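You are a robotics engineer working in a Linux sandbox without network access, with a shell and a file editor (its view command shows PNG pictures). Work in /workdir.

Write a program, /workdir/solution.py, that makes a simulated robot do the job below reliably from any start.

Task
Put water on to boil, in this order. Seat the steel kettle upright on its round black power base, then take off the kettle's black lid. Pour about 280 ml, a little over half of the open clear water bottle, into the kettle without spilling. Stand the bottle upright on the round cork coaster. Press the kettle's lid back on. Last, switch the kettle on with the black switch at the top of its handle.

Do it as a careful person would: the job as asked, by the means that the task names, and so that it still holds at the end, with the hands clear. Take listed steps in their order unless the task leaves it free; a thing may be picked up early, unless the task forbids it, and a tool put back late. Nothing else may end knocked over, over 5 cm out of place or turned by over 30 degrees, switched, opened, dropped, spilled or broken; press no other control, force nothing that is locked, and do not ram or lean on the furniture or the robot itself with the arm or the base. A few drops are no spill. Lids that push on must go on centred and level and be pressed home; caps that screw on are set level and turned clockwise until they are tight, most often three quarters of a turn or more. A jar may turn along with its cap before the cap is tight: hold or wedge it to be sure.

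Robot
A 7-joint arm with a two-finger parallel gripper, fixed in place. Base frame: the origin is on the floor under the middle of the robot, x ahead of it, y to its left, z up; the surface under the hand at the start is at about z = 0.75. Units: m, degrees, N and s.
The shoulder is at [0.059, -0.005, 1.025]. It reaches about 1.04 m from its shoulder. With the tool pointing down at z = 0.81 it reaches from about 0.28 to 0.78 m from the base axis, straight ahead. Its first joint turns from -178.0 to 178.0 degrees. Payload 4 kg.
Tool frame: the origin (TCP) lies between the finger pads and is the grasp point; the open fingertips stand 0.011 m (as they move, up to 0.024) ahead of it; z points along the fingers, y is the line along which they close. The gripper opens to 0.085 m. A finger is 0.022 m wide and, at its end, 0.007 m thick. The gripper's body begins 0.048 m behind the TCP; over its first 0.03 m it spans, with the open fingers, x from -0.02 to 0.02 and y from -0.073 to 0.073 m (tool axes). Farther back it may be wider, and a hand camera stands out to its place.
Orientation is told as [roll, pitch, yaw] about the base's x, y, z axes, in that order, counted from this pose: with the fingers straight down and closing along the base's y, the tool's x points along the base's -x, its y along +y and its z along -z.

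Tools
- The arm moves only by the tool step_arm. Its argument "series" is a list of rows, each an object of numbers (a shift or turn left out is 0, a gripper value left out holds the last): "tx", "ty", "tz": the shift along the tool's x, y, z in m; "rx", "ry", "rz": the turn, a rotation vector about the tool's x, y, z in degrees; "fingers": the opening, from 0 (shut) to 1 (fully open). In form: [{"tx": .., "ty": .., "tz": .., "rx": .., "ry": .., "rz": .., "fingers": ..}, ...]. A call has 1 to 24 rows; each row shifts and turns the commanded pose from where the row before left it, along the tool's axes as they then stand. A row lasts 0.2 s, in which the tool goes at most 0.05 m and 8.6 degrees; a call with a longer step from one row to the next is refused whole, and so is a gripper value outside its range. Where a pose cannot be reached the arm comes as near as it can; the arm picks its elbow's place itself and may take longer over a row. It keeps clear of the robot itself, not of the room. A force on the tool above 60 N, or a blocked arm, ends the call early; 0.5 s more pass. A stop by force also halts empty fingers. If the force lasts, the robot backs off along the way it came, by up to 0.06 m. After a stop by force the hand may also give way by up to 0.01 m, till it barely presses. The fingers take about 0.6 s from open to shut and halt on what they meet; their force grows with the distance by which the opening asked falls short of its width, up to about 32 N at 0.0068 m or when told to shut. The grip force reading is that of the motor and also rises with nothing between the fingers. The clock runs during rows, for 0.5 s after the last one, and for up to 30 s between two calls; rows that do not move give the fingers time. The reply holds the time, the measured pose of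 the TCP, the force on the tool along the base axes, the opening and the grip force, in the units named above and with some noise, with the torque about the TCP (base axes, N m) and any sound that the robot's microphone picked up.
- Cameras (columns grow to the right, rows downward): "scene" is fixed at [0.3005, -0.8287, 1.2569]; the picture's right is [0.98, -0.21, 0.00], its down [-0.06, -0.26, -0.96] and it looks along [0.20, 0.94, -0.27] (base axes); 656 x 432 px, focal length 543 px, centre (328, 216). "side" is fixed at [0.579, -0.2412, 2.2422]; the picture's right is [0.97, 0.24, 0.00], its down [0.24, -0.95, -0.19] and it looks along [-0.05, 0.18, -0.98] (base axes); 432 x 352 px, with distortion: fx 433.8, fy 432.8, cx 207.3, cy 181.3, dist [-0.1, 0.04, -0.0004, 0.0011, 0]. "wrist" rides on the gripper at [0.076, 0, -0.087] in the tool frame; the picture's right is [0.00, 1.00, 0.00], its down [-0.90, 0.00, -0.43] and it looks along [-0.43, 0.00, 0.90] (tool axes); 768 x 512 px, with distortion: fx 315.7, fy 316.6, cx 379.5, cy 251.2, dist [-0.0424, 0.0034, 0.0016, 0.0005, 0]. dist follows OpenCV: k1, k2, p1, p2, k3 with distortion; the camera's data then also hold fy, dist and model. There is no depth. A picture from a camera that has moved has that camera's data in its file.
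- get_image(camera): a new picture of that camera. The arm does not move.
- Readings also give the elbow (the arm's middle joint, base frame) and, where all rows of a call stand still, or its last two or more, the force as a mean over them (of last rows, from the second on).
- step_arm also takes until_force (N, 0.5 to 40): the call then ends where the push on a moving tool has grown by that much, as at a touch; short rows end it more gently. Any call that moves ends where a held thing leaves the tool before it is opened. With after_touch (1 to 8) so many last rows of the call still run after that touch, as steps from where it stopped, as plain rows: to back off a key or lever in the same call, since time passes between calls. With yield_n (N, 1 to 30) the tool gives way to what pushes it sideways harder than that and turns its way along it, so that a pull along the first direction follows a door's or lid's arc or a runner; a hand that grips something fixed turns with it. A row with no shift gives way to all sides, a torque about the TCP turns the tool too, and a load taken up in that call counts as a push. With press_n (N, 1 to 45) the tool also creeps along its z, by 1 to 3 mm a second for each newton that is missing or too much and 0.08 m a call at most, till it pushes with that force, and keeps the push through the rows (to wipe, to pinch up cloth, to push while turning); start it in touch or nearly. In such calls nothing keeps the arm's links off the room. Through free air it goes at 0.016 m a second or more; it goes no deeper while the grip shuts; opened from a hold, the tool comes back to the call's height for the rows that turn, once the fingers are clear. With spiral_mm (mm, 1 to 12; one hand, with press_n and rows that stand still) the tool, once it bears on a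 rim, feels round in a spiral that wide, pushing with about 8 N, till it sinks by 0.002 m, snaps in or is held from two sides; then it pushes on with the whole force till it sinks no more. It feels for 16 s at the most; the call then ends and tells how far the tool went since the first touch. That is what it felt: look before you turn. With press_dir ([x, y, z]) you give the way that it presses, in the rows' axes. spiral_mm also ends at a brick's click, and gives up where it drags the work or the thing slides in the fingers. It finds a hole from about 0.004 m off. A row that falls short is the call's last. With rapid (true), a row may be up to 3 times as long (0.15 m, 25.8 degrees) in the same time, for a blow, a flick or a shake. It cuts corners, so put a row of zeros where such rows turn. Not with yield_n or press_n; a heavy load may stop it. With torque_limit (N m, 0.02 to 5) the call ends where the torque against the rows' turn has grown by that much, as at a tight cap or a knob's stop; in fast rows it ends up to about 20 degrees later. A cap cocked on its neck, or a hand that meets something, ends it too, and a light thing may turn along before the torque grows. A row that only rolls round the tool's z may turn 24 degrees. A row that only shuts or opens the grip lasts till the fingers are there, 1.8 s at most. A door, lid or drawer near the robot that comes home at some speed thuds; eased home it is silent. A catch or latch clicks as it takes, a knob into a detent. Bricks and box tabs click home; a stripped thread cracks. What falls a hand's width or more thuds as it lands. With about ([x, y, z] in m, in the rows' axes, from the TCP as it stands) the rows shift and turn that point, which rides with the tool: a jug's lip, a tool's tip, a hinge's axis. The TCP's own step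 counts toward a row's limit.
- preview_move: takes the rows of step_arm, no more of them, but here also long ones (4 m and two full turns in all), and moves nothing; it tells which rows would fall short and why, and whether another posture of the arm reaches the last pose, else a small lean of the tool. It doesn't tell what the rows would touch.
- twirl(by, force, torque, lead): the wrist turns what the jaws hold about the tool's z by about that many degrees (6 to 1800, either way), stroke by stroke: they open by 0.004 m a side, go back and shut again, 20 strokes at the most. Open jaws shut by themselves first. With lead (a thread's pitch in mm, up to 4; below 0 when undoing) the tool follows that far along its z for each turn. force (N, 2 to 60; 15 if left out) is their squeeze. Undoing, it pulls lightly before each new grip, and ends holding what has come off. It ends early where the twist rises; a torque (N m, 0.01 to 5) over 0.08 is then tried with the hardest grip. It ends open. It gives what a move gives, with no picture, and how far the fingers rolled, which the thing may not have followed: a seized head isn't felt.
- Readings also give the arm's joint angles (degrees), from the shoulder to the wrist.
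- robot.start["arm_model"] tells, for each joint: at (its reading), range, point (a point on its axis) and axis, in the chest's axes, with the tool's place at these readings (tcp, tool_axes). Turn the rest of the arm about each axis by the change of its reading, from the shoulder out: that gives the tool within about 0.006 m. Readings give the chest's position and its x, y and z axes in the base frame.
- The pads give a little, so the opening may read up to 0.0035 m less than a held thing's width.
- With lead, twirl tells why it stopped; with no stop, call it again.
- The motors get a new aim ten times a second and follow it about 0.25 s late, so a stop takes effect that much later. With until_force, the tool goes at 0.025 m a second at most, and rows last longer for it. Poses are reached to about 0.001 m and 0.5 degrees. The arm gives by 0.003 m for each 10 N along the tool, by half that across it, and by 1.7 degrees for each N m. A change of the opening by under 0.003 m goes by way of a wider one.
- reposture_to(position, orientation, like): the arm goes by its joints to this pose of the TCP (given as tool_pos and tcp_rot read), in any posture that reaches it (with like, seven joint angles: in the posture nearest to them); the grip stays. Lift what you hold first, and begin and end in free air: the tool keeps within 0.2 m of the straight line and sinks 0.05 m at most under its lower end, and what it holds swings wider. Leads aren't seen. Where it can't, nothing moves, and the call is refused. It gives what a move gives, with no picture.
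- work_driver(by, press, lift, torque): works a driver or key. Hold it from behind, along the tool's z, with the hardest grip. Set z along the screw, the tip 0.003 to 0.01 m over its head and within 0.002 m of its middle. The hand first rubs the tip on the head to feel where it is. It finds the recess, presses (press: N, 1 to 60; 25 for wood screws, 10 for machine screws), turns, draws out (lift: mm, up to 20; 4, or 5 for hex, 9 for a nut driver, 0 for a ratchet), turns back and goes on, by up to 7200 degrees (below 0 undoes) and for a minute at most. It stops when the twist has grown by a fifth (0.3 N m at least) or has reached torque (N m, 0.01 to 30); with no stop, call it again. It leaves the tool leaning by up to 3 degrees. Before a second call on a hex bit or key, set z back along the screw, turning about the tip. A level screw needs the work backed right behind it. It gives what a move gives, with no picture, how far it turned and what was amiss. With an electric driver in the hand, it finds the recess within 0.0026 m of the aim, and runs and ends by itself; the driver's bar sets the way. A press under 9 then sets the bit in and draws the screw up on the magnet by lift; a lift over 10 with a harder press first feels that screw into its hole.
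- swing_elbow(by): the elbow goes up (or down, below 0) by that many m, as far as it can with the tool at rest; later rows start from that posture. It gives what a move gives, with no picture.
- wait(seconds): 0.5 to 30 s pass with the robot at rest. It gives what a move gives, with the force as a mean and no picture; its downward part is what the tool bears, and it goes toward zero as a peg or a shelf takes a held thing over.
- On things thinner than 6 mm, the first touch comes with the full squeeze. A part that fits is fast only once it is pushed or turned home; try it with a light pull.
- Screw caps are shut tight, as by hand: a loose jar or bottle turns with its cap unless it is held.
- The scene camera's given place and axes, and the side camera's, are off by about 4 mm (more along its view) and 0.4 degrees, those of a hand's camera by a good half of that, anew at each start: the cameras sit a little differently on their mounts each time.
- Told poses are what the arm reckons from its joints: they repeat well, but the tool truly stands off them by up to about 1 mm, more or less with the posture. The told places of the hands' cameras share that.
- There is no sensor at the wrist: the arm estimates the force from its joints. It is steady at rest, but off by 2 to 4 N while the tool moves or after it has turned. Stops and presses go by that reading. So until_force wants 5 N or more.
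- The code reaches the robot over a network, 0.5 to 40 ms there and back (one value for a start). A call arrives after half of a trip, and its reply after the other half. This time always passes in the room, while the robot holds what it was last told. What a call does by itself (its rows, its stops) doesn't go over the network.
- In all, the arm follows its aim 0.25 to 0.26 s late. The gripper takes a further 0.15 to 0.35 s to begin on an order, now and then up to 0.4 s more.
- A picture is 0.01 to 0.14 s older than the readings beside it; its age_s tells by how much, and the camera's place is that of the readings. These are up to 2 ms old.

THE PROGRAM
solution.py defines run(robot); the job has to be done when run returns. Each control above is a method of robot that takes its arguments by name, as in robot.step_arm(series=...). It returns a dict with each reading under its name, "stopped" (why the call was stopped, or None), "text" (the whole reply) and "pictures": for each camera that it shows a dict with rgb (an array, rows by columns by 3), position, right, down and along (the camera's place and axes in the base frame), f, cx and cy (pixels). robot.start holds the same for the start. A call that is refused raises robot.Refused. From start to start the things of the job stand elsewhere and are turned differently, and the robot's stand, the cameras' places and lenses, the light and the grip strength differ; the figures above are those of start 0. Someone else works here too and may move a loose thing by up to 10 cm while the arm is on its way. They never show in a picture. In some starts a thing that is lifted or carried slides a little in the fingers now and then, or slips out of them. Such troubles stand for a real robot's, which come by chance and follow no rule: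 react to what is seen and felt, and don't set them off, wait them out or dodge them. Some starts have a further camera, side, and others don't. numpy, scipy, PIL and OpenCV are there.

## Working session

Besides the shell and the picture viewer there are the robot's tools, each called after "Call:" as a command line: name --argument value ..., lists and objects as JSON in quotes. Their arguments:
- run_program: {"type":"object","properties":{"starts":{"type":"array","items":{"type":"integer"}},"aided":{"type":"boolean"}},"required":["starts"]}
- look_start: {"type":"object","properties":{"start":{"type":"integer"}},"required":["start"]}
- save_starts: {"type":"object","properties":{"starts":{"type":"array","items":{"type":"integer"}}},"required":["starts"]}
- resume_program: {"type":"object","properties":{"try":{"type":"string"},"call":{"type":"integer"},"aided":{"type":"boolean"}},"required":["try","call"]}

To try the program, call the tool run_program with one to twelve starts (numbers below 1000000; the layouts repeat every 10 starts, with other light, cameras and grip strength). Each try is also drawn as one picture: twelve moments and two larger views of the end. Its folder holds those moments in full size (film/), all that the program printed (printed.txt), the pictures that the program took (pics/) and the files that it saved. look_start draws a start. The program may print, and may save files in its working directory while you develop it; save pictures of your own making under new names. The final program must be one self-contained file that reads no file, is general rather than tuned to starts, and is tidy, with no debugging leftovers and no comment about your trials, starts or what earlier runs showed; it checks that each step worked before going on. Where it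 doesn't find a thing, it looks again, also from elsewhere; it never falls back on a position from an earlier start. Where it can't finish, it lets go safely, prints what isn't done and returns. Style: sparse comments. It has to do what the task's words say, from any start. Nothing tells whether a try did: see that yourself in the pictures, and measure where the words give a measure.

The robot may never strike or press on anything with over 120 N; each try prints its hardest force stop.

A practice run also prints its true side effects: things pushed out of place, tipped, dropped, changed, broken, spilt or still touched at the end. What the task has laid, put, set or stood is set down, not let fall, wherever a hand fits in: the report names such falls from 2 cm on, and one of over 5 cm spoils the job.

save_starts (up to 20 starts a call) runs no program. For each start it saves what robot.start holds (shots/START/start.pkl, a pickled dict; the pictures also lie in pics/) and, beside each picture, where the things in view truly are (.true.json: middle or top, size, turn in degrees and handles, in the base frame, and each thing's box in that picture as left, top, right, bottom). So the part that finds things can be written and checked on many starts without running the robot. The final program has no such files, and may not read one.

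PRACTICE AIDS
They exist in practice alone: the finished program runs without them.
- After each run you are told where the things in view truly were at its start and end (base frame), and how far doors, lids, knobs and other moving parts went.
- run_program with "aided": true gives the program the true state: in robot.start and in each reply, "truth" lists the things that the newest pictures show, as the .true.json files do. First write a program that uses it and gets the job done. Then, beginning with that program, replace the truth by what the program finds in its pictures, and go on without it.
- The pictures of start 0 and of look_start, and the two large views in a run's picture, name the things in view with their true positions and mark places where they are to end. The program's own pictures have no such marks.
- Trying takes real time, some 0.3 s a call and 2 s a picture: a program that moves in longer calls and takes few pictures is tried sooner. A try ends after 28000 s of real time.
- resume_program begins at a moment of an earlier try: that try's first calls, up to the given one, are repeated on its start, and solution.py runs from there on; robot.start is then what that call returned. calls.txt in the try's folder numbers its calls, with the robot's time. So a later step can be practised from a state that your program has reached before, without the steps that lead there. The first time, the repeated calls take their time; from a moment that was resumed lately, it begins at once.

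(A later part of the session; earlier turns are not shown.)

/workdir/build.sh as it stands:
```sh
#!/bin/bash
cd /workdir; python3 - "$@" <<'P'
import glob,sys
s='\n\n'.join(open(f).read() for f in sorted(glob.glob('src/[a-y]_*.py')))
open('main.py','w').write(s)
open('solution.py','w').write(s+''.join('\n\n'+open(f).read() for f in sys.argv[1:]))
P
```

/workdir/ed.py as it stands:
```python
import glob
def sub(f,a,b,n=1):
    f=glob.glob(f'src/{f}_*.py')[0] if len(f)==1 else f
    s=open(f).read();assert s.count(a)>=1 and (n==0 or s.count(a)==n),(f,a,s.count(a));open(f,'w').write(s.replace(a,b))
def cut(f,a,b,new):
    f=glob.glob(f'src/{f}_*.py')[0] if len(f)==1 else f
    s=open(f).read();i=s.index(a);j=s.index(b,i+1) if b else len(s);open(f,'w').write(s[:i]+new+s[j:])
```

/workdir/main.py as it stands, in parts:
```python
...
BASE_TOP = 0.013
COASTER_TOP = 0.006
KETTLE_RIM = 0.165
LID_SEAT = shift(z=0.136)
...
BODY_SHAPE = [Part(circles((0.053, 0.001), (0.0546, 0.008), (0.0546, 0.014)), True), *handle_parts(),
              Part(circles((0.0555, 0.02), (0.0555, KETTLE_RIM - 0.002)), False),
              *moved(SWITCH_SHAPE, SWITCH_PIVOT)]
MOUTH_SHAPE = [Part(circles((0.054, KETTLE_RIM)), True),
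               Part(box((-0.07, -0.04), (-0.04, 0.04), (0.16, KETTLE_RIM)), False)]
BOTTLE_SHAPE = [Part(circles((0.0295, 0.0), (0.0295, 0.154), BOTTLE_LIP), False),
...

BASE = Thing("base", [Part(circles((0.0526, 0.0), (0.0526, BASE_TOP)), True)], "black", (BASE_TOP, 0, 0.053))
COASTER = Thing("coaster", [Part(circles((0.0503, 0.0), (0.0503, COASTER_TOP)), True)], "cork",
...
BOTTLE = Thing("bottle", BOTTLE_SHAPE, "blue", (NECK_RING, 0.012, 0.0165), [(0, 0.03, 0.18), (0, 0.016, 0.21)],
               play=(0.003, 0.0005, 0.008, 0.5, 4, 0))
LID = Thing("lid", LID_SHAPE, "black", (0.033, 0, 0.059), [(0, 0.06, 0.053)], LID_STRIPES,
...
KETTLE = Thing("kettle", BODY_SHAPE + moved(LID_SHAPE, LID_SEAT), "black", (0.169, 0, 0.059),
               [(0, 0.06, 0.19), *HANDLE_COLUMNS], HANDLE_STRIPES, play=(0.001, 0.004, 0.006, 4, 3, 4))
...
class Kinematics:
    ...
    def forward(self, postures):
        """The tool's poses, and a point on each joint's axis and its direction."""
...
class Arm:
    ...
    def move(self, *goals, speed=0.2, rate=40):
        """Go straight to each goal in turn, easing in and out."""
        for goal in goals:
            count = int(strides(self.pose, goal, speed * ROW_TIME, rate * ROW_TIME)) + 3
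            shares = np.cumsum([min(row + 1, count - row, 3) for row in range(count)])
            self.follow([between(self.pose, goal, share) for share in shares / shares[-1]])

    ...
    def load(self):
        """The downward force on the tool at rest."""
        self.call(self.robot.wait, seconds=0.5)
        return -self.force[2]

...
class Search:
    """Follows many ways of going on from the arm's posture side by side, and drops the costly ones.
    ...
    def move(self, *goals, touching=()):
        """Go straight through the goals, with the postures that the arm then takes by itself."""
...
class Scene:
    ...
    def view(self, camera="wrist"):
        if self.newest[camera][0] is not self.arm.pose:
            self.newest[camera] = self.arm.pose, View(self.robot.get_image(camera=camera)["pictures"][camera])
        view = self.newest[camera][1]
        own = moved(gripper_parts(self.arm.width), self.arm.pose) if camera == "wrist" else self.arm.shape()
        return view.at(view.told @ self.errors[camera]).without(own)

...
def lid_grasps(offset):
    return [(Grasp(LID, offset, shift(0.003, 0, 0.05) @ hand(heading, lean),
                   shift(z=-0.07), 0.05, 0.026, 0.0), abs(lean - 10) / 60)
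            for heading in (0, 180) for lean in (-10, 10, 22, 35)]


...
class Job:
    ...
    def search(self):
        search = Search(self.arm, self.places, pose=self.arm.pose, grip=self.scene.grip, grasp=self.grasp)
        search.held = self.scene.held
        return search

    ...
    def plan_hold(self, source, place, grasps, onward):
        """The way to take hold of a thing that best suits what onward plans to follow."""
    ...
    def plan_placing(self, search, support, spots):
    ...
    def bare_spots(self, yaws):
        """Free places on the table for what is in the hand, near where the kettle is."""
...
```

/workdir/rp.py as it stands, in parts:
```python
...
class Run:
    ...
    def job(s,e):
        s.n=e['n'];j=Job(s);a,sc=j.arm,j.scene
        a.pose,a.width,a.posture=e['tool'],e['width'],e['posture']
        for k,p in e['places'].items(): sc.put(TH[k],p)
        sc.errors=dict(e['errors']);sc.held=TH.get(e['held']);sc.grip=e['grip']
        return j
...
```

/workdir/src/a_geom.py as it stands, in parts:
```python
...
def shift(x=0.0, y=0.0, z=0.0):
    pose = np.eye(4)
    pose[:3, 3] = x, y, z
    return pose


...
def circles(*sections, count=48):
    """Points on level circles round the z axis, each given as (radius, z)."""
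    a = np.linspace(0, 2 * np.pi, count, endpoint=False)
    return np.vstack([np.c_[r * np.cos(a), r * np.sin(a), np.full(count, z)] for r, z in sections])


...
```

```bash
cd /workdir && cat src/g_job.py; cat dbg.py
```

```text
# ---- The job ----

HOVER = TABLE + 0.32
CARRY_HEIGHTS = [(CLUTTER_TOP + 0.015, 0.0), (TABLE + 0.24, 0.6)]

# The tool takes hold at place @ offset @ grip, coming from there @ back. The widths are those of
# the fingers as they come, as they hold, and as they are told to close.
Grasp = namedtuple("Grasp", "thing offset grip back opening width squeeze")

# With one finger through the handle's loop, the kettle cannot swing between the pads.
LOOP_GRASPS = [(Grasp(KETTLE, np.eye(4), shift(0.101, 0.003 * side, 0.105) @ turn(y=5.5) @ hand(90 * side, lean),
                      turn(y=-lean) @ shift(-0.06, 0, -0.01) @ turn(y=lean), 0.04, 0.016, 0.0), abs(lean - 60) / 50)
               for side in (-1, 1) for lean in (48, 60, 72)]
HANDLE_TOP_GRASPS = [(Grasp(KETTLE, np.eye(4), shift(0.088, 0, 0.163) @ hand(heading, lean),
                            shift(z=-0.07), 0.07, 0.038, 0.0), abs(lean) / 60)
                     for heading in (0, 180) for lean in (-15, 0, 15)]
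BOTTLE_GRASPS = [(Grasp(BOTTLE, turn(z=heading), shift(-0.003, 0, 0.106) @ hand(0, 65),
                        shift(z=-0.09), FULL_OPENING, 0.056, 0.05), 0.0) for heading in range(-120, 121, 15)]


def lid_grasps(offset):
    return [(Grasp(LID, offset, shift(0.003, 0, 0.05) @ hand(heading, lean),
                   shift(z=-0.07), 0.05, 0.026, 0.0), abs(lean - 10) / 60)
            for heading in (0, 180) for lean in (-10, 10, 22, 35)]


# Poses in the kettle's axes in which the shut fingertips just touch the free end of the switch.
SWITCH_TOUCHES = [(SWITCH_PIVOT @ shift(0.022, 0, 0.003) @ hand(heading, lean) @ shift(0.01, 0, -tip_reach(0)),
                   abs(heading - 180) / 300 + lean / 100)
                  for heading in range(60, 301, 30) for lean in (20, 40)]

# What stays in the bottle depends only on how far it is tipped: at this angle 280 ml have run out.
POUR_ANGLE = 86.5
DRY_ANGLE = 40


def tipped(kettle, aim, angle):
    """The bottle's pose when tipped over the kettle; aim is its direction and the side of the hand."""
    direction, side = aim
    angles = (0, 30, 45, 55, 65, 75, 87)
    short = np.interp(angle, angles, (0.105, 0.055, 0.025, 0.022, 0.02, 0.018, 0.018))
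    above = np.interp(angle, angles, (0.15, 0.132, 0.113, 0.093, 0.068, 0.044, 0.03))
    lip = upright(kettle, direction) @ shift(-short, 0, KETTLE_RIM + above)
    return lip @ turn(y=angle) @ shift(-BOTTLE_LIP[0], 0, -BOTTLE_LIP[1]) @ turn(z=side)


def ramp(times, angles):
    return np.interp(np.arange(ROW_TIME, times[-1] + ROW_TIME / 2, ROW_TIME), times, angles)


def hover(pose):
    return at_height(pose, max(HOVER, pose[2, 3]))


class Job:
    def __init__(self, robot):
        self.arm = Arm(robot)
        self.scene = Scene(robot, self.arm)
        self.places = self.scene.places
        self.first_views = dict(self.scene.newest)
        self.table_views = []
        self.grasp = None

    def search(self):
        search = Search(self.arm, self.places, pose=self.arm.pose, grip=self.scene.grip, grasp=self.grasp)
        search.held = self.scene.held
        return search

    def go_to_lookout(self, direction, distance):
        pose = turn(z=direction) @ shift(distance, 0, TABLE + 0.45) @ hand(0, 35)
        search = self.search()
        search.jump(lambda way: pose)
        self.arm.jump(pose, search.best().posture)

    def find(self, *things):
        """Look from one place after another until all of these things have been seen."""
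        direction = bearing(self.places[things[0]]) if things[0] in self.places else 0
        for aside, distance in ((0, 0.5), (25, 0.5), (-25, 0.5), (0, 0.65), (0, 0.38)):
            self.go_to_lookout(direction + aside, distance)
            things = [thing for thing in things if not self.scene.observe(thing)]
            if not things:
                return
        raise Setback(f"the {things[0].name} was not found")

    def still_there(self, thing, place):
        return strides(place, self.places[thing], 0.015, 12) < 1

    def reach_for(self, source, plan, opening):
        """Bring the hand to its entry pose by a thing, planning anew if the thing is moved meanwhile."""
        for _ in range(4):
            place = self.places[source]
            way = plan(place)
            self.arm.jump(hover(place @ way.entry), way.posture)
            self.arm.fingers(opening)
            seen = self.scene.observe(source)
            if seen and self.still_there(source, place):
                self.arm.move(self.places[source] @ way.entry)
                seen = self.scene.observe(source)
                if seen and self.still_there(source, place):
                    return way
                self.arm.move(hover(self.arm.pose))
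            if not seen:
                self.find(source)
        raise Setback(f"the {source.name} was not where it had been seen")

    def plan_hold(self, source, place, grasps, onward):
        """The way to take hold of a thing that best suits what onward plans to follow."""
        search, sample = self.search(), grasps[0][0]
        search.places[source], search.width = place, sample.opening
        search.branch("grasp", grasps)
        search.choose("grip", [way.grasp.grip for way in search.ways])
        search.choose("entry", [way.grasp.offset @ way.grip @ way.grasp.back for way in search.ways])
        search.jump(lambda way: hover(place @ way.entry))
        search.move(lambda way: place @ way.entry)
        search.move(lambda way: place @ way.grasp.offset @ way.grip, touching=[source])
        search.held, search.width = sample.thing, sample.width
        onward(search)
        return search.best()

    def take_hold(self, source, grasps, onward):
        way = self.reach_for(source, lambda place: self.plan_hold(source, place, grasps, onward), grasps[0][0].opening)
        grasp = self.grasp = way.grasp
        pose = self.places[source] @ grasp.offset @ grasp.grip
        self.arm.move(between(pose, pose @ grasp.back, 0.75), pose, speed=0.07)
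        self.arm.fingers(grasp.squeeze)
        if not self.gripping():
            raise Setback(f"the fingers missed the {grasp.thing.name}")

    def gripping(self):
        return abs(self.arm.width - self.grasp.width) < 0.007

    def check_hold(self):
        if not self.gripping():
            raise Setback(f"the {self.grasp.thing.name} has left the fingers")
        return self.scene.observe_grip()

    def pick(self, source, grasps, onward, lift=0.02):
        def lift_and_on(search):
            search.move(lambda way: shift(z=lift) @ way.pose, touching=[source])
            onward(search)

        self.take_hold(source, grasps, lift_and_on)
        self.scene.held, self.scene.grip = self.grasp.thing, self.grasp.grip
        self.arm.move(shift(z=lift) @ self.arm.pose, speed=0.05)

    def release(self):
        self.arm.fingers(self.grasp.opening)
        if self.scene.held:
            self.scene.put(self.scene.held, self.arm.pose @ inverse(self.scene.grip))
        back, self.grasp, self.scene.held = self.grasp.back, None, None
        self.arm.move(self.arm.pose @ back, speed=0.07)

    def carry_poses(self, way, support):
        """The tool's poses at the two ends of the level way to a spot."""
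        here, there = way.pose @ inverse(way.grip), self.places.get(support, np.eye(4)) @ way.spot
        height = max(way.height, here[2, 3], there[2, 3] + 0.06)
        return [at_height(upright(pose), height) @ way.grip for pose in (here, there)]

    def plan_placing(self, search, support, spots):
        origin, thing = self.places.get(support, np.eye(4)), search.held
        search.branch("height", CARRY_HEIGHTS)
        search.branch("spot", spots)
        search.choose("ends", [self.carry_poses(way, support) for way in search.ways])
        search.move(lambda way: way.ends[0], lambda way: way.ends[1])
        search.move(lambda way: origin @ way.spot @ way.grip, touching=[support])
        search.held = None
        search.move(lambda way: way.pose @ way.grasp.back, lambda way: hover(way.pose), touching=[support, thing])

    def carry(self, support, spots):
        """Bring the held thing over one of the spots, given in the axes of the support (None: the table)."""
        for _ in range(4):
            search = self.search()
            self.plan_placing(search, support, spots)
            way, place = search.best(), self.places.get(support)
            start, end = way.ends
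            self.arm.move(start, speed=0.12)
            for pose in (between(end, start, min(1, 0.16 / (apart(start, end) + 1e-6))), end):
                self.arm.move(pose, speed=0.15)
                self.check_hold()
                if support and self.scene.observe(support) and not self.still_there(support, place):
                    break
            else:
                return self.places.get(support, np.eye(4)) @ way.spot
        raise Setback(f"the {support.name} was not where it had been seen")

    def lower(self, goal, force=6, gap=0.015):
        """Lower the held thing until it bears, and check that it does so at its goal."""
        self.arm.move(shift(z=gap + 0.01) @ goal @ self.scene.grip, speed=0.1)
        self.check_hold()
        self.arm.move(shift(z=gap) @ goal @ self.scene.grip)
        self.arm.heard = ""
        if not self.arm.feel(shift(z=-0.012) @ goal @ self.scene.grip, force):
            raise Setback(f"nothing was felt under the {self.scene.held.name}")
        if (self.arm.pose @ inverse(self.scene.grip))[2, 3] > goal[2, 3] + 0.004:
            raise Setback(f"the {self.scene.held.name} met something too early")

    def set_down(self, support, spots):
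        thing, goal = self.scene.held, self.carry(support, spots)
        self.lower(goal)
        self.release()
        self.scene.put(thing, goal)
        return goal

    def bare_spots(self, yaws):
        """Free places on the table for what is in the hand, near where the kettle is."""
        points, clutter = clutter_map(self.table_views, 0.075)
        costs = 2 * clutter + 2 * np.linalg.norm(points - self.places[BASE][:3, 3], axis=1)
        reach = np.linalg.norm(points[:, :2], axis=1)
        costs[(reach < 0.42) | (reach > 0.72) | (clutter > 1)] = np.inf
        for thing, place in self.places.items():
            if thing is not self.scene.held:
                costs[np.linalg.norm(points[:, :2] - place[:2, 3], axis=1) < 0.15] = np.inf
        spots = []
        while len(spots) < 8 * len(yaws) and np.isfinite(costs.min()):
            point = points[costs.argmin()]
            spots += [(shift(*point) @ turn(z=yaw), costs.min()) for yaw in yaws]
            costs[np.linalg.norm(points - point, axis=1) < 0.05] = np.inf
        if not spots:
            raise Setback("no free place was seen on the table")
        return spots

    def survey(self):
        self.find(KETTLE, BASE, BOTTLE, COASTER)
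        self.scene.calibrate(self.first_views)
        self.table_views = self.scene.records[BASE]

    def seats(self):
        """The ways for the kettle to stand on its base, with the cost of reaching its lid and switch then."""
        def seat(yaw):
            return shift(z=BASE_TOP) @ turn(z=yaw)

        def costs(poses):
            search = self.search()
            search.branch("yaw", [(yaw, 0) for yaw in range(0, 360, 15)])
            search.branch("pose", poses)
            search.jump(lambda way: hover(self.places[BASE] @ seat(way.yaw) @ way.pose))
            return search.cheapest("yaw")

        lid = costs([(LID_SEAT @ grasp.grip, cost) for grasp, cost in lid_grasps(LID_SEAT)])
        switch = costs(SWITCH_TOUCHES)
        return [(seat(yaw), 2 * lid[yaw] + switch[yaw]) for yaw in lid if yaw in switch]

    def turn_kettle(self, onward):
        """If need be, turn the kettle where it stands, so that the hand gets at its handle with ease."""
        costs = {}
        for angle in (0, -30, 30, -55, 55, -80, 80, -105, 105):
            with suppress(OutOfReach):
                costs[angle] = self.plan_hold(KETTLE, self.places[KETTLE] @ turn(z=angle), LOOP_GRASPS, onward).cost
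            if costs.get(0, np.inf) < 4:
                return
        for angle in sorted(costs, key=lambda angle: costs[angle] + (1 + abs(angle) / 100 if angle else 0)):
            if angle == 0:
                return
            with suppress(OutOfReach):
                return self.twist_kettle(angle)

    def twist_kettle(self, angle):
        def onward(search):
            search.move(*[lambda way: way.pose @ inverse(way.grip) @ turn(z=angle / 4) @ way.grip] * 4)

        self.take_hold(KETTLE, HANDLE_TOP_GRASPS, onward)
        place = self.places[KETTLE]
        grip = inverse(place) @ self.arm.pose
        self.arm.follow([place @ turn(z=part) @ grip for part in ramp((0, 4), (0, angle))])
        self.release()
        self.scene.put(KETTLE, place @ turn(z=angle))
        self.scene.observe(KETTLE)
        self.arm.move(hover(self.arm.pose))

    def seat_kettle(self):
        def onward(search):
            self.plan_placing(search, BASE, spots)

        spots = self.seats()
        self.turn_kettle(onward)
        self.pick(KETTLE, LOOP_GRASPS, onward)
        self.check_hold()
        self.set_down(BASE, spots)
        self.scene.observe(KETTLE)
        self.arm.move(hover(self.arm.pose))
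        self.check_seated(KETTLE)

    def check_seated(self, kettle):
        if not self.scene.observe(kettle):
            self.find(kettle)
        stance = self.scene.stance(kettle)
        if tilt_of(stance) > 3 or abs(stance[2, 3] - TABLE - BASE_TOP) > 0.005:
            self.places[kettle] = stance
            raise Setback("the kettle is not seated")

    def open_kettle(self):
        self.go_to_lookout(bearing(self.places[BASE]), 0.5)
        self.table_views = [self.scene.view()]
        spots = self.bare_spots(range(0, 360, 30))
        self.pick(KETTLE, lid_grasps(LID_SEAT), lambda search: self.plan_placing(search, None, spots), 0.07)
        self.scene.put(OPEN_KETTLE, self.places.pop(KETTLE))
        self.check_hold()
        self.set_down(None, spots)
        self.arm.move(hover(self.arm.pose))
        self.find(OPEN_KETTLE, BOTTLE, COASTER)
        self.check_seated(OPEN_KETTLE)

    def plan_pouring(self, search):
        kettle = self.places[OPEN_KETTLE]
        search.branch("aim", [((bearing(kettle) + heading - side, side), 0)
                              for heading in range(-90, 91, 15) for side in (-90, 90)])
        search.branch("rise", CARRY_HEIGHTS)
        search.move(lambda way: at_height(upright(way.pose @ inverse(way.grip)), way.rise) @ way.grip,
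                    lambda way: at_height(tipped(kettle, way.aim, 0), way.rise) @ way.grip)
        search.move(*(lambda way, angle=angle: tipped(kettle, way.aim, angle) @ way.grip
                      for angle in (0, 45, 65, POUR_ANGLE, 65, 45, 0)))
        self.plan_placing(search, COASTER, COASTER_SPOTS)

    def pour(self):
        arm, scene = self.arm, self.scene

        def tip(times, angles):
            arm.follow([tipped(self.places[OPEN_KETTLE], way.aim, angle) @ scene.grip for angle in ramp(times, angles)])

        self.pick(BOTTLE, BOTTLE_GRASPS, self.plan_pouring)
        self.check_hold()
        search = self.search()
        self.plan_pouring(search)
        way, kettle = search.best(), self.places[OPEN_KETTLE]
        ready = tipped(kettle, way.aim, 0)
        arm.move(*(at_height(pose, way.rise) @ scene.grip for pose in (upright(arm.pose @ inverse(scene.grip)), ready)),
                 ready @ scene.grip, speed=0.12)
        full = arm.load()
        self.check_hold()
        scene.observe(OPEN_KETTLE)
        tip((0, 0.4, 2, 2.4), (0, 4, DRY_ANGLE - 4, DRY_ANGLE))
        self.check_hold()
        scene.observe(OPEN_KETTLE)
        tip((0, 1, 3, 4.8, 8, 13), (DRY_ANGLE, 55, 73, 80, POUR_ANGLE, POUR_ANGLE))
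        self.check_hold()
        tip((0, 1.6, 3.2, 3.6), (POUR_ANGLE, DRY_ANGLE, 4, 0))
        print("poured", full - arm.load())

    def stand_bottle(self):
        self.set_down(COASTER, COASTER_SPOTS)
        self.scene.observe(BOTTLE)
        self.arm.move(hover(self.arm.pose))

    def close_kettle(self):
        spots = [(LID_SEAT, 0)]
        self.find(OPEN_KETTLE, LID)
        self.pick(LID, lid_grasps(np.eye(4)), lambda search: self.plan_placing(search, OPEN_KETTLE, spots))
        self.check_hold()
        self.lower(self.carry(OPEN_KETTLE, spots), 13, 0.036)
        self.release()
        del self.places[LID]
        self.scene.put(KETTLE, self.places.pop(OPEN_KETTLE))
        self.scene.observe(KETTLE)
        self.arm.move(hover(self.arm.pose))
        self.check_seated(KETTLE)

    def switch_on(self):
        def plan(place):
            search = self.search()
            search.width = 0
            search.branch("touch", SWITCH_TOUCHES)
            search.choose("entry", [shift(z=0.04) @ way.touch for way in search.ways])
            search.jump(lambda way: hover(place @ way.entry))
            search.move(lambda way: place @ way.entry)
            search.move(lambda way: place @ way.touch, touching=[KETTLE])
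            return search.best()

        way = self.reach_for(KETTLE, plan, 0)
        touch = self.places[KETTLE] @ way.touch
        self.arm.move(shift(z=0.005) @ touch, speed=0.05)
        self.arm.heard, free = "", self.arm.load()
        for depth in np.arange(0, 0.011, 0.0015):
            self.arm.move(shift(z=-depth) @ touch)
            if "click" in self.arm.heard or free + self.arm.force[2] > 6:
                break
        self.arm.move(self.places[KETTLE] @ way.entry, speed=0.07)
        self.scene.observe(KETTLE)
        self.arm.move(hover(self.arm.pose))
        self.check_seated(KETTLE)


COASTER_SPOTS = [(shift(z=COASTER_TOP) @ turn(z=yaw), 0) for yaw in range(0, 360, 15)]


def run(robot):
    job = Job(robot)
    for step in (job.survey, job.seat_kettle, job.open_kettle, job.pour, job.stand_bottle, job.close_kettle,
                 job.switch_on):
        try:
            step()
        except Setback as why:
            print("not done:", step.__name__, why)
            return
# ===== DEBUG (not part of the final program) =====
import time as _time, traceback as _tb, sys as _sys
np.set_printoptions(suppress=True, linewidth=200, precision=4)
_T = {}; _S = SimpleNamespace(n=0, t=0, job=None, last={}, pics=0)
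def _true(thing):
    try:
        if thing in (KETTLE, OPEN_KETTLE):
            k, s = _T['steel kettle'], _T['kettle switch']
            A = np.array([(0.0275,0,0.089),(0.1005,0,0.105),(0.0795,0,0.179)]); B = np.array([k['centre'],k['handles'][0],s['pivot']])
            if k['tilt'] == 0:
                return shift(*k['centre']) @ turn(z=k['yaw']) @ shift(-0.0275, 0, -0.089)
            R = Rotation.align_vectors(np.vstack([B-B.mean(0),0.1*np.array(s['axis'])]),np.vstack([A-A.mean(0),[0,0.1,0]]))[0].as_matrix()
            return frame(B.mean(0)-R@A.mean(0), R.T)
        if thing is BASE: return shift(*_T['kettle baseT']['top']) @ shift(z=-BASE_TOP)
        if thing is COASTER: return shift(*_T['coasterT']['top']) @ shift(z=-COASTER_TOP)
        if thing is BOTTLE: return shift(*_T['water bottle']['centre']) @ shift(z=-0.1045)
        if thing is LID:
            l = _T['kettle lid']; return shift(*l['centre']) @ turn(z=l['yaw']) @ shift(-0.003, 0, -0.026)
    except KeyError:
        return None
def _ps(p): return f"{(p[:3,3]).round(4)} yaw {yaw_of(p):.1f} tilt {tilt_of(p):.1f}"
def _err(thing, p):
    t = _true(thing)
    if t is None: return ''
    c = {BOTTLE: (0, 0, 0.1045), LID: (0.003, 0, 0.026)}.get(thing, (0, 0, 0))
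    name = {BOTTLE: 'water bottle', LID: 'kettle lid', KETTLE: 'steel kettle', OPEN_KETTLE: 'steel kettle'}.get(thing)
    return f" ERR {((apply(p, c) - apply(t, c))*1000).round(1)}" + (f" dyaw {wrap(yaw_of(p)-yaw_of(t)):.1f}" if thing.marks else '') + (f" truetilt {_T[name]['tilt']}" if name else '')
class _Robot:
    def __init__(s, r):
        s.r = r; s.start = r.start; s.Refused = r.Refused; s.take(r.start)
    def take(s, o):
        tr = o.get('truth')
        if isinstance(tr, dict): tr = tr.get('things', tr)
        for t in tr or []:
            k = t['name'] + ('T' if 'top' in t else ''); p = np.array(t.get('centre', t.get('top')))
            held = _S.job and _S.job.grasp and {KETTLE: ('steel kettle', 'kettle switch', 'kettle lid', 'steel kettleT'), LID: ('kettle lid',), BOTTLE: ('water bottle',)}[_S.job.grasp.thing] or ()
            if k in _S.last and k not in held and np.linalg.norm(p - _S.last[k]) > 0.004: print(f"   !! {k} moved {_S.last[k]} -> {p} tilt {t.get('tilt')} yaw {t.get('yaw')}")
            _T[k] = t; _S.last[k] = p
    def __getattr__(s, name):
        def f(**k):
            o = getattr(s.r, name)(**k); _S.n += 1; _S.t = o.get('t', _S.t)
            if 'tool_pos' in o:
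                ex = {a: b for a, b in o.items() if a not in ('stopped','text','t','tool_pos','tcp_rot','wrist_force','torque','gripper_width','finger_force','joint angles','elbow','chest position','chest axes','truth','pictures',"joints allow a turn about the tool's z of",'stops so far')}
                print(f"  #{_S.n} t{o['t']:.1f} {name[:4]}{len(k.get('series', ''))} p{np.round(o['tool_pos'],4)} F{np.round(o['wrist_force'],1)} w{o['gripper_width']:.4f}/{o['finger_force']:.0f} q{np.round(o['joint angles']).astype(int)} {o['stopped'] or ''} {ex or ''}")
            else: print(f"  #{_S.n} {name} {k.get('camera','')}")
            s.take(o); return o
        return f
def _wrap(cls, name, after=None, before=None):
    old = getattr(cls, name)
    def f(self, *a, **k):
        if before: before(self, *a)
        r = old(self, *a, **k)
        if after: after(self, r, *a)
        return r
    f.__name__ = name; f.__doc__ = old.__doc__
    setattr(cls, name, f)
_fits = []
_refine = refine
def refine(*a, **k):
    r = _refine(*a, **k); _fits.append(f"{len(a[0])}v {r.share:.2f}/{r.count}"); return r
def _fl():
    s = ' '.join(_fits); _fits.clear(); return s
def _keep(sc, kind, thing):
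    import pickle
    with open('log.pkl', 'ab') as f:
        pickle.dump(dict(n=_S.n, kind=kind, thing=thing.name, places={t.name: p for t, p in sc.places.items()}, errors=sc.errors, tool=sc.arm.pose, width=sc.arm.width, posture=sc.arm.posture,
                         held=sc.held and sc.held.name, grip=sc.grip, true={t.name: _true(t) for t in (KETTLE, OPEN_KETTLE, LID, BASE, COASTER, BOTTLE)}, told={c: v[1].told for c, v in sc.newest.items()}, T=dict(_T)), f)
_wrap(Scene, 'observe', lambda s, r, th: print(f" observe {th.name} {r} [{_fl()}] " + (_ps(s.places[th]) + _err(th, s.places[th]) if th in s.places else '')), lambda s, th: _keep(s, 'observe', th))
_wrap(Scene, 'stance', lambda s, r, th, *a: print(f" stance {th.name} [{_fl()}] {_ps(r)}{_err(th, r)}"))
def _g(s, r):
    d = _S.job.grasp.grip @ inverse(s.grip); p = s.arm.pose @ inverse(s.grip)
    print(f" grip {s.held.name} {r} [{_fl()}] slid {((s.grip-_S.job.grasp.grip)[:3,3]*1000).round(1)} rot {turn_between(np.eye(4), d).round(1)} tilt {tilt_of(p):.1f}{_err(s.held, p)}")
_wrap(Scene, 'observe_grip', _g, lambda s: _keep(s, 'grip', s.held))
def _c(s, r, f):
    _fl()
    for c, e in s.errors.items(): print(' calib', c, (e[:3,3]*1000).round(1), turn_between(np.eye(4), e).round(2))
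    for th, p in s.places.items(): print(' calibrated', th.name, _ps(p), _err(th, p))
_wrap(Scene, 'calibrate', _c)
def _b(s, r):
    d = {k: (v if np.isscalar(v) or k == 'aim' else np.round(v).astype(int) if k == 'posture' else _ps(v) if k in ('spot', 'touch') else f"{yaw_of(v.offset @ v.grip @ turn(x=180)):.0f}/{180-tilt_of(v.grip):.0f}") for k, v in vars(r).items() if k not in ('pose', 'grip', 'ends', 'entry', 'cost') and v is not None}
    print(f" plan cost {s.costs.min():.2f} of {len(s.costs)} cpu {_time.process_time()-s.t0:.1f} {d}")
_wrap(Search, 'best', _b)
_wrap(Search, '__init__', before=lambda s, *a: setattr(s, 't0', _time.process_time()))
_wrap(Job, '__init__', lambda s, r, *a: setattr(_S, 'job', s))
for _n in ('survey', 'seat_kettle', 'twist_kettle', 'open_kettle', 'pour', 'stand_bottle', 'close_kettle', 'switch_on', 'recover'):
    if hasattr(Job, _n): _wrap(Job, _n, before=lambda s, *a, n=_n: print(f"== {n} t={_S.t}"))
_run = run
def run(robot):
    try: _run(_Robot(robot))
    except Exception: print(_tb.format_exc())
    print('END t', _S.t, 'calls', _S.n, 'switch', _T.get('kettle switch', {}).get('now'))
    print('\n' * 1500 + '.')
```

```bash
cd /workdir && cat rp.py viz.py fake.py lg.sh; ls runs; ls runs/012_start0; ls runs/012_start0/pics | head -50; python3 -c "
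import json
d=json.load(open('shots/0/pics/000_scene.true.json'))
for t in (d if isinstance(d,list) else d.get('things',d)): print(t)
"
```

```text
# offline replay of logged observations
from viz import *
import main,re,os,sys
np.set_printoptions(suppress=True,linewidth=180,precision=4)
TH={t.name:t for t in (KETTLE,OPEN_KETTLE,LID,BASE,COASTER,BOTTLE)}
class Run:
    Refused=ValueError
    def __init__(s,name):
        s.d='runs/'+name;s.name=name;s.log=[]
        with open(s.d+'/log.pkl','rb') as f:
            try:
                while 1: s.log.append(pickle.load(f))
            except EOFError: pass
        calls=[int(l.split()[0]) for l in open(s.d+'/calls.txt') if 'get_image' in l]
        fs=[f for f in sorted(glob.glob(s.d+'/pics/*.png')) if '/000_' not in f]
        s.files=dict(zip(calls,fs));n=int(name.split('start')[1])
        s.start=pickle.load(open(f'shots/{n if os.path.exists(f"shots/{n}") else n%10}/start.pkl','rb'))
        if os.path.exists(s.d+'/start.pkl'): s.start=pickle.load(open(s.d+'/start.pkl','rb'))
        s.start['pictures']={f[f.rindex('_')+1:-4]:load(f) for f in glob.glob(s.d+'/pics/000_*.png')}
    def near(s,n):
        lo=n
        while lo in s.files: lo-=1
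        hi=n+1
        while hi in s.files: hi+=1
        out={s.files[i][s.files[i].rindex('_')+1:-4]:s.files[i] for i in range(lo+1,hi)}
        return out if n else {c:s.d+f'/pics/000_{c}.png' for c in s.start['pictures']}
    def get_image(s,camera):
        f=s.near(s.n).get(camera)
        p=load(f) if f else {**s.start['pictures'][camera],'position':np.array([0,0,-9.]),'along':np.array([0,0,-1.]),'right':np.array([1.,0,0]),'down':np.array([0,-1.,0])}
        return {'pictures':{camera:p}}
    def job(s,e):
        s.n=e['n'];j=Job(s);a,sc=j.arm,j.scene
        a.pose,a.width,a.posture=e['tool'],e['width'],e['posture']
        for k,p in e['places'].items(): sc.put(TH[k],p)
        sc.errors=dict(e['errors']);sc.held=TH.get(e['held']);sc.grip=e['grip']
        return j
    def pic(s,c='wrist'): return s.get_image(c)['pictures'][c]
def err(th,p,e):
    t=e['true'][th.name];c={BOTTLE:(0,0,.1045),LID:(.003,0,.026)}.get(th,(0,0,0))
    return np.r_[(apply(p,c)-apply(t,c))*1000,wrap(yaw_of(p)-yaw_of(t)) if th.marks else 0].round(1)
from main import *
import pickle,glob,time,json
from lib0 import rmat
from mont import load,mont,g
NOM=shift(0.0757,0,-0.0879)@turn(y=-25.48)@turn(z=90)
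def overlay(pic,v,shape,tint,size=600,reach=0.002,box_=None,gam=0.55):
    P,n=v.outline(shape);uv=v.project(P);P2,n2,uv2,_=v.edges(shape,tint,reach)
    h,w=v.grey.shape
    ok=(uv[:,0]>0)&(uv[:,0]<w)&(uv[:,1]>0)&(uv[:,1]<h)
    if box_ is None and ok.any():
        lo=np.maximum(uv[ok].min(0)-15,0).astype(int);hi=np.minimum(uv[ok].max(0)+15,[w,h]).astype(int)
    elif box_ is None or box_=='all': lo,hi=np.array([0,0]),np.array([w,h])
    else: lo,hi=np.array(box_[:2]),np.array(box_[2:])
    S=size/max(hi-lo)
    im=255*(pic['rgb'][:,:,::-1]/255.)**gam;im[...,0]+=50*(1-v.clear)
    im=np.clip(im,0,255)[lo[1]:hi[1],lo[0]:hi[0]].astype(np.uint8)
    im=cv2.resize(im,None,fx=S,fy=S,interpolation=cv2.INTER_CUBIC)
    for U,c in ((uv[ok],(0,0,255)),(uv2,(0,255,0))):
        for u in U: cv2.circle(im,tuple(((u-lo+.5)*S).astype(int)),1,c,-1)
    return im
# kinematic stand-in: tests planning and logic with perfect sight
import sys,pickle,json,glob,io,contextlib,time
import solution as S
from solution import *
class Fake:
    class Refused(Exception): pass
    def __init__(s,n):
        s.start=pickle.load(open(f'shots/{n}/start.pkl','rb'));s.K=Kinematics(s.start);s.q=np.array(s.start['joint angles'])[None];s.w=.085;s.t=0
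        s.start['truth']=[t for f in glob.glob(f'shots/{n}/pics/*.true.json') for t in json.load(open(f))['things']]
    def out(s,stopped=None):
        P=s.K.forward(s.q)[0][0]
        if V:
            se=S._S.job.search();st=s.K.forward(s.q);L={}
            def tr(fr,ev,a):
                if ev=='return' and fr.f_code.co_name=='risk': L.update(fr.f_locals)
            sys.setprofile(tr);se.risk(s.q,st,inverse([S._S.job.scene.grip]) if se.held else None,());sys.setprofile(None)
            G=(np.hypot(np.maximum(L['beside'],0),np.maximum(L['above'],0))-L['radius'])[0]
            print(f"    p{P[:3,3].round(3)} wrist{st[1][0,5].round(2)} q{s.q[0].round().astype(int)} strain {s.K.strain(s.q)[0]:.2f} beyond {L['beyond'][0]:.3f} gap {L['gap'][0]:.3f} {[int(i) for i in np.unravel_index(G.argmin(),G.shape)]}")
        return {'t':s.t,'tool_pos':P[:3,3],'tcp_rot':Rotation.from_matrix((P@turn(y=180))[:3,:3]).as_euler('xyz',degrees=True),'joint angles':s.q[0],'gripper_width':s.w,'finger_force':0,'wrist_force':[0,0,0],'stopped':stopped,'heard':'click snap'}
    def wait(s,seconds): s.t+=seconds;return s.out()
    def get_image(s,camera): return {'pictures':s.start['pictures']}
    def reposture_to(s,position,orientation,like): s.t+=1+abs(s.q-like).max()/25;s.q=np.array(like)[None];return s.out()
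    def step_arm(s,series,until_force=None):
        P=s.K.forward(s.q)[0][0];s.t+=.5
        for r in series[:-6] if until_force else series:
            s.t+=.2
            if 'fingers' in r: s.w=max(r['fingers']*.085,S._S.job.grasp.width if S._S.job.grasp else 0);continue
            P=P@shift(r['tx'],r['ty'],r['tz'])@turn(r['rx'],r['ry'],r['rz'])
            for _ in range(3): s.q=np.clip(s.q+s.K.change(s.K.forward(s.q),P[None]),s.K.low,s.K.high)
        return s.out('touch' if until_force else None)
def obs(s,th):
    if th not in s.places: s.put(th,shift(*JIT.get(th,(0,0)))@S._true(th))
    return True
Scene.observe=obs;Scene.observe_grip=lambda s:True;Scene.calibrate=lambda s,f:None;Scene.stance=lambda s,t:s.places[t]
def cm(v,r):
    g=plane_grid(WORKSPACE,.028,TABLE).reshape(-1,3);return g,np.where(abs(g[:,1])<.3,.2,5)
S.clutter_map=cm
JIT={};import os;V=os.environ.get('V')
if __name__=='__main__':
  for n in sys.argv[1:]:
    b=io.StringIO();S._S.last.clear();S._S.n=0
    with contextlib.redirect_stdout(b): S.run(Fake(int(n)))
    print('START',n);print('\n'.join((l[:16]+l[l.index('{'):].replace('np.float64','').replace("'",'').replace('array','').replace('  ',' ') if '{' in l else l)[:int(os.environ.get('W',120))] for l in b.getvalue().split('\n') if l and not l.startswith('  #') and not l.startswith('==') and ('plan' not in l or 'posture' in l and 'grasp' in l)))
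#!/bin/bash
# lg.sh run [pattern]
grep . runs/$1/printed.txt | grep -v get_image | sed -E "s/\{'stopped in row.*//; s/stopped in row ([0-9]+): the force on the tool changed.*/TOUCH\1/; s/np.float64//g; s/array//g; s/ +/ /g; s/\[ /[/g; s/ \]/]/g; s/ yaw -0.0 tilt 0.0//; s/ tilt 0.0//; s/truetilt/tt/; s/observe/obs/; s/ True//; s/'//g" | grep -E "${2:-.}" | cut -c1-${W:-170}
002_start4
003_start4
004_start3
005_start4
005_start8
006_start4
007_start4
008_start4
009_start4
010_start4
012_start0
012_start2
012_start4
012_start8
calls.txt
film
film.png
log.pkl
mount.npy
pics
printed.txt
solution.py
000_scene.json
000_scene.png
000_side.json
000_side.png
000_wrist.json
000_wrist.png
003_wrist.json
003_wrist.png
007_wrist.json
007_wrist.png
009_wrist.json
009_wrist.png
018_wrist.json
018_wrist.png
024_wrist.json
024_wrist.png
026_wrist.json
026_wrist.png
027_scene.json
027_scene.png
028_side.json
028_side.png
034_wrist.json
034_wrist.png
038_wrist.json
038_wrist.png
039_scene.json
039_scene.png
040_side.json
040_side.png
042_wrist.json
042_wrist.png
043_scene.json
043_scene.png
044_side.json
044_side.png
046_wrist.json
046_wrist.png
052_wrist.json
052_wrist.png
055_wrist.json
055_wrist.png
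058_wrist.json
058_wrist.png
{'name': 'steel kettle', 'centre': [0.661, 0.225, 0.839], 'size': [0.168, 0.113, 0.179], 'yaw': 20.0, 'tilt': 0, 'foot_top_z': [0.75, 0.928], 'handles': [[0.729, 0.25, 0.855]], 'box': [351, 222, 422, 319]}
{'name': 'kettle base', 'top': [0.557, 0.003, 0.763], 'size': [0.02, 0.02], 'yaw': -155.0}
{'name': 'water bottle', 'centre': [0.695, -0.211, 0.854], 'size': [0.061, 0.058, 0.209], 'yaw': -24.0, 'tilt': 0, 'foot_top_z': [0.75, 0.959], 'box': [484, 289, 537, 432]}
{'name': 'coaster', 'top': [0.39, -0.017, 0.756], 'size': [0.08, 0.08], 'yaw': 99.0}
{'name': 'kettle switch', 'centre': [0.723, 0.248, 0.93], 'handles': [[0.732, 0.251, 0.931]], 'moves': 'turns', 'axis': [-0.34, 0.94, 0.0], 'pivot': [0.709, 0.243, 0.929], 'now': 0.0, 'shut_open': [0.0, 14.0], 'box': [405, 220, 421, 224]}
{'name': 'coaster', 'centre': [0.39, -0.017, 0.753], 'size': [0.1, 0.1, 0.006], 'yaw': 99.0, 'tilt': 0, 'foot_top_z': [0.75, 0.756], 'box': [250, 362, 310, 397]}
```

View /workdir/start0/pics/000_scene.png

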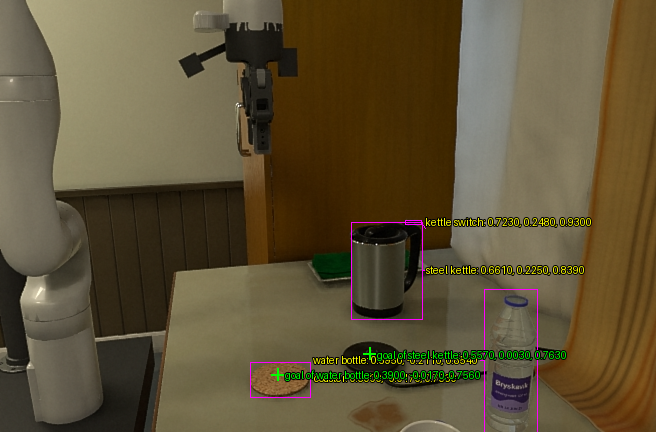

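```bash
cd /workdir && python3 - <<'P'
from ed import *
sub('b','circles((0.0526, 0.0), (0.0526, BASE_TOP))','circles((0.0524, 0.008), (0.0524, BASE_TOP))')
sub('b','KETTLE_RIM = 0.165','KETTLE_RIM = 0.163')
sub('b','(0.0555, KETTLE_RIM - 0.002)','(0.0555, KETTLE_RIM)')
sub('b','(0.16, KETTLE_RIM)','(0.158, KETTLE_RIM)')
sub('b','play=(0.003, 0.0005, 0.008, 0.5, 4, 0)','play=(0.003, 0.0005, 0.008, 0, 0, 0)')
sub('g','(0.15, 0.132, 0.113, 0.093, 0.068, 0.044, 0.03)','(0.152, 0.134, 0.115, 0.095, 0.07, 0.046, 0.032)')
sub('dbg.py','shift(-0.003, 0, -0.026)','shift(0, 0, -0.026)')
sub('dbg.py','LID: (0.003, 0, 0.026)','LID: (0, 0, 0.026)')
sub('rp.py','LID:(.003,0,.026)','LID:(0,0,.026)')
P
./build.sh dbg.py; ./lg.sh 012_start0 | tail -32
```

```text
 #17 t51.3 step1 p[0.6862 0.1108 1.07] F[0.8 -2.8 3.4] w0.0400/0 q[-36 41 -50 76 -15 50 62] {mean force: [0.64, -2.72, 3.4]}
 obs kettle [1v 0.33/54 1v 0.08/17 1v 0.10/14 1v 0.72/111 2v 0.74/338] [0.6345 0.2151 0.75] yaw -34.4 ERR [-1. -0.7 0.] dyaw 0.6 tt 0
 #19 t54.0 step8 p[0.6858 0.1105 0.865] F[1.1 -2.5 3.6] w0.0400/0 q[-37 60 -49 90 -12 26 76] 
 obs kettle [1v 0.10/23 1v 0.55/278 3v 0.60/363 3v 0.60/362 5v 0.66/699] [0.6349 0.2147 0.75] yaw -34.4 ERR [-0.5 -1.1 0.] dyaw 0.6 tt 0
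 #23 t56.4 step4 p[0.6952 0.1227 0.8624] F[1.2 -3.6 3.6] w0.0400/0 q[-35 60 -48 88 -12 26 75] 
 #24 t58.2 step6 p[0.7204 0.1589 0.8553] F[2.6 -5.8 4.9] w0.0400/0 q[-28 61 -46 83 -12 25 72] 
 #25 t59.3 step1 p[0.7194 0.1599 0.8546] F[0.1 -1.8 3.7] w0.0148/32 q[-28 61 -46 83 -12 25 72] {mean force: [1.09, -3.0, 3.82]}
 #26 t61.0 step5 p[0.7199 0.1589 0.8756] F[0.8 -2.2 -2.1] w0.0148/32 q[-28 59 -46 83 -12 27 71] 
 grip kettle [1v 0.61/140 1v 0.70/163] slid [-1. -4.7 0.7] rot [0.9 -0.3 0.1] tilt 0.7 ERR [2.9 0.3 -1.8] dyaw 0.8 tt 0
 plan cost 0.54 of 17 cpu 0.1 {grasp: 90/48, height: 0.865, spot: [0. 0. 0.013] yaw 180.0}
 #28 t63.1 step6 p[0.7211 0.1607 0.9698] F[1.5 -3.4 -1.6] w0.0148/32 q[-27 50 -45 78 -13 38 63] 
 #29 t66.0 step11 p[0.5958 0.0836 0.9699] F[1.6 -2.4 -1.6] w0.0148/32 q[28 18 9 122 -83 -18 53] 
 grip kettle [1v 0.47/113 1v 0.67/167] slid [0.3 -5.7 3.4] rot [-5. 0. 2.5] tilt 6.7 ERR [-0.2 -1. -1.5] dyaw 0.8 tt 7
 obs base [1v 0.00/0 3v 0.76/69 3v 0.76/69 5v 0.77/164] [0.5583 0.002 0.75] ERR [1.3 -1. 0.]
 #33 t69.8 step12 p[0.4574 0.0045 0.9691] F[-0.1 0.3 -2.8] w0.0148/32 q[38 29 9 103 -141 -74 38] 
 grip kettle [1v 0.66/172 1v 0.69/183] slid [1. -8.1 6.5] rot [-7.4 0.7 3.3] tilt 9.2 ERR [0.7 0.1 -0.5] dyaw 0.4 tt 9
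 obs base [1v 0.00/0 3v 0.65/39 3v 0.51/29 5v 0.66/78] [0.5579 -0.001 0.75] ERR [0.9 -4. 0.]
 #37 t72.3 step6 p[0.457 0.0027 0.8998] F[0.3 0.1 -2.] w0.0148/32 q[41 44 12 102 -140 -73 29] 
 grip kettle [1v 0.65/167 1v 0.68/176] slid [0.8 -8.1 6.8] rot [-7.4 0.7 3.5] tilt 0.5 ERR [1.2 -0.1 -1.1] dyaw 0.3 tt 0
 #39 t73.8 step3 p[0.4562 0.0051 0.8901] F[0.4 -0.3 -1.9] w0.0148/32 q[41 45 12 102 -140 -73 28] 
 #40 t76.6 step14 p[0.4553 0.0035 0.8735] F[0.3 0.8 -4.2] w0.0148/32 q[41 47 12 102 -140 -71 26] TOUCH11
 #41 t77.9 step1 p[0.4561 0.0037 0.8737] F[-0.3 0. -0.6] w0.0403/0 q[41 47 11 102 -140 -71 27] {mean force: [-0.66, 0.35, -1.0]}
 #42 t79.9 step7 p[0.4594 0.065 0.8755] F[-0.7 0.1 -1.4] w0.0403/0 q[44 49 9 93 -144 -79 27] 
 obs kettle [1v 0.59/320 1v 0.19/54 1v 0.59/319 1v 0.59/320] [0.56 -0.0006 0.763] yaw 178.5 ERR [0.5 1.4 0.] dyaw 0.5 tt 0
 #44 t82.3 step7 p[0.4585 0.065 1.0694] F[-1.2 -0.9 -1.8] w0.0403/0 q[44 32 9 83 -141 -100 44] 
 obs kettle [1v 0.88/136 1v 0.89/137 2v 0.66/455] [0.56 -0.0007 0.763] yaw 179.0 ERR [0.6 1.3 0.] dyaw 1.0 tt 0
 stance kettle [2v 0.80/572] [0.5612 -0.0024 0.7618] yaw 178.6 tilt 0.4 ERR [1.7 -0.4 -1.2] dyaw 0.6 tt 0
== open_kettle t=82.3
 plan cost 2.25 of 4 cpu 0.0 {posture: ([67, -15, 50, 96, -157, -61, 159])}
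 #46 t89.4 repo0 p[0.5003 -0.0011 1.1996] F[0.8 -1.4 -0.4] w0.0403/0 q[70 -16 51 96 -155 -61 158] 
not done: open_kettle no safe way within reach was found
END t 89.4 calls 47 switch -0.0
```

View /workdir/runs/012_start0/film.png

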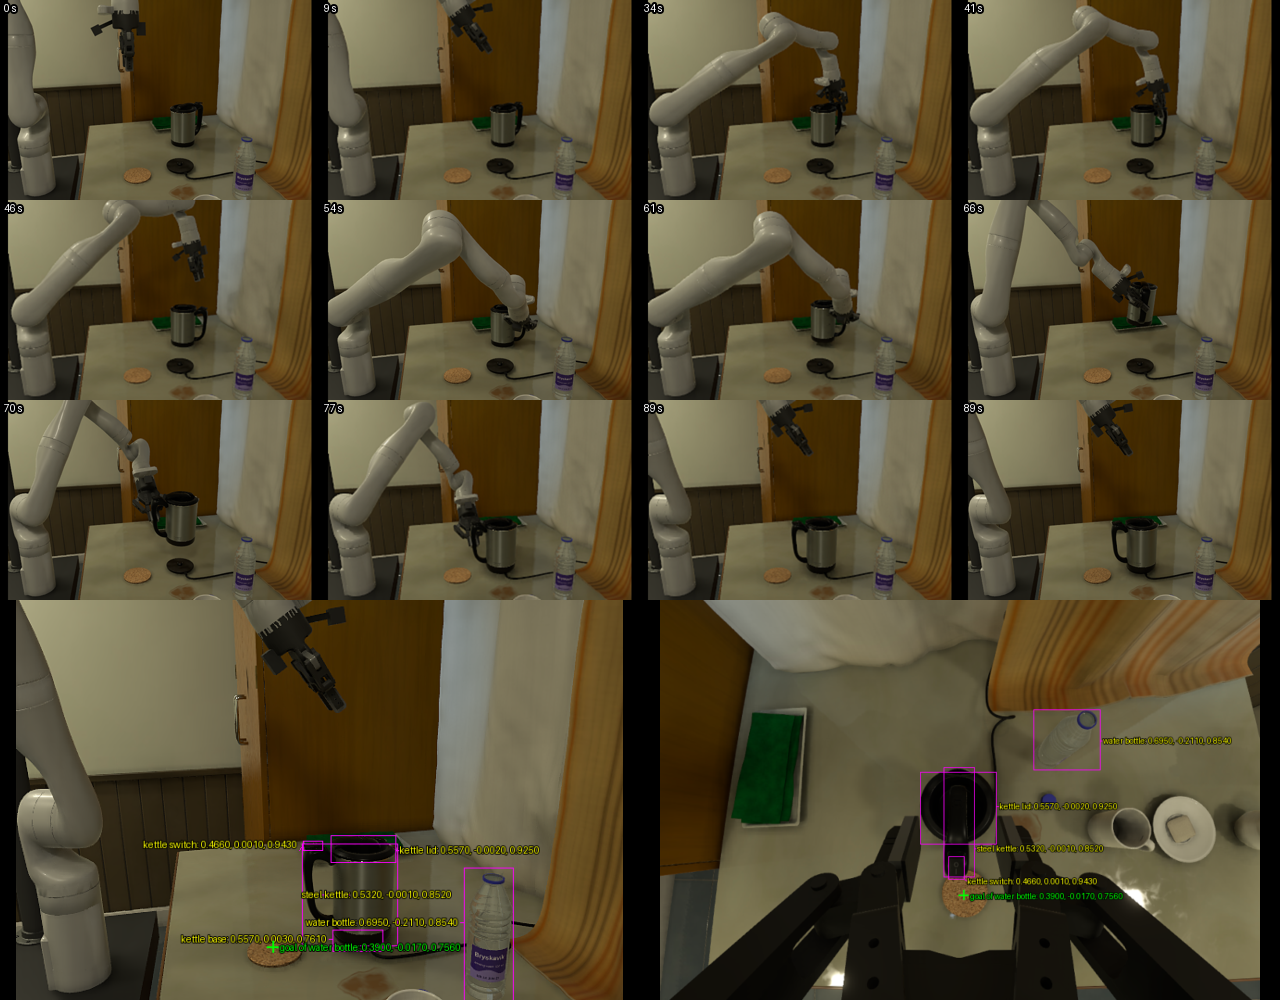

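```bash
cd /workdir && cat > t11.py <<'P'
from rp import *
import traceback
r=Run('012_start0');e=dict(r.log[-1]);e['n']=47
j=r.job(e);q=np.array([70,-16,51,96,-155,-61,158.]);j.arm.posture=q;j.arm.pose=j.arm.kinematics.forward(q[None])[0][0]
j.table_views=[j.scene.view()]
sp=j.bare_spots(range(0,360,30))
for s,c in sp[::12]: print(s[:2,3],round(c,2))
k=Search.keep
def keep(s,i): print(sys._getframe(1).f_code.co_name,len(s.ways),'->',len(i));k(s,i)
Search.keep=keep
def on(search):
    search.move(lambda way: shift(z=0.07) @ way.pose, touching=[KETTLE]);j.plan_placing(search,None,sp)
try: j.plan_hold(KETTLE,j.places[KETTLE],lid_grasps(LID_SEAT),on)
except Exception as x: print(x)
P
python3 t11.py
```

```text
[0.688 0.14 ] 1.06
[0.688 0.196] 1.12
[0.632 0.224] 1.19
[0.576 0.252] 1.23
branch 1 -> 8
jump 8 -> 45
jump 45 -> 26
move 26 -> 25
move 25 -> 25
move 25 -> 25
branch 25 -> 50
branch 50 -> 2400
move 2400 -> 2400
move 2400 -> 0
no safe way within reach was found
```

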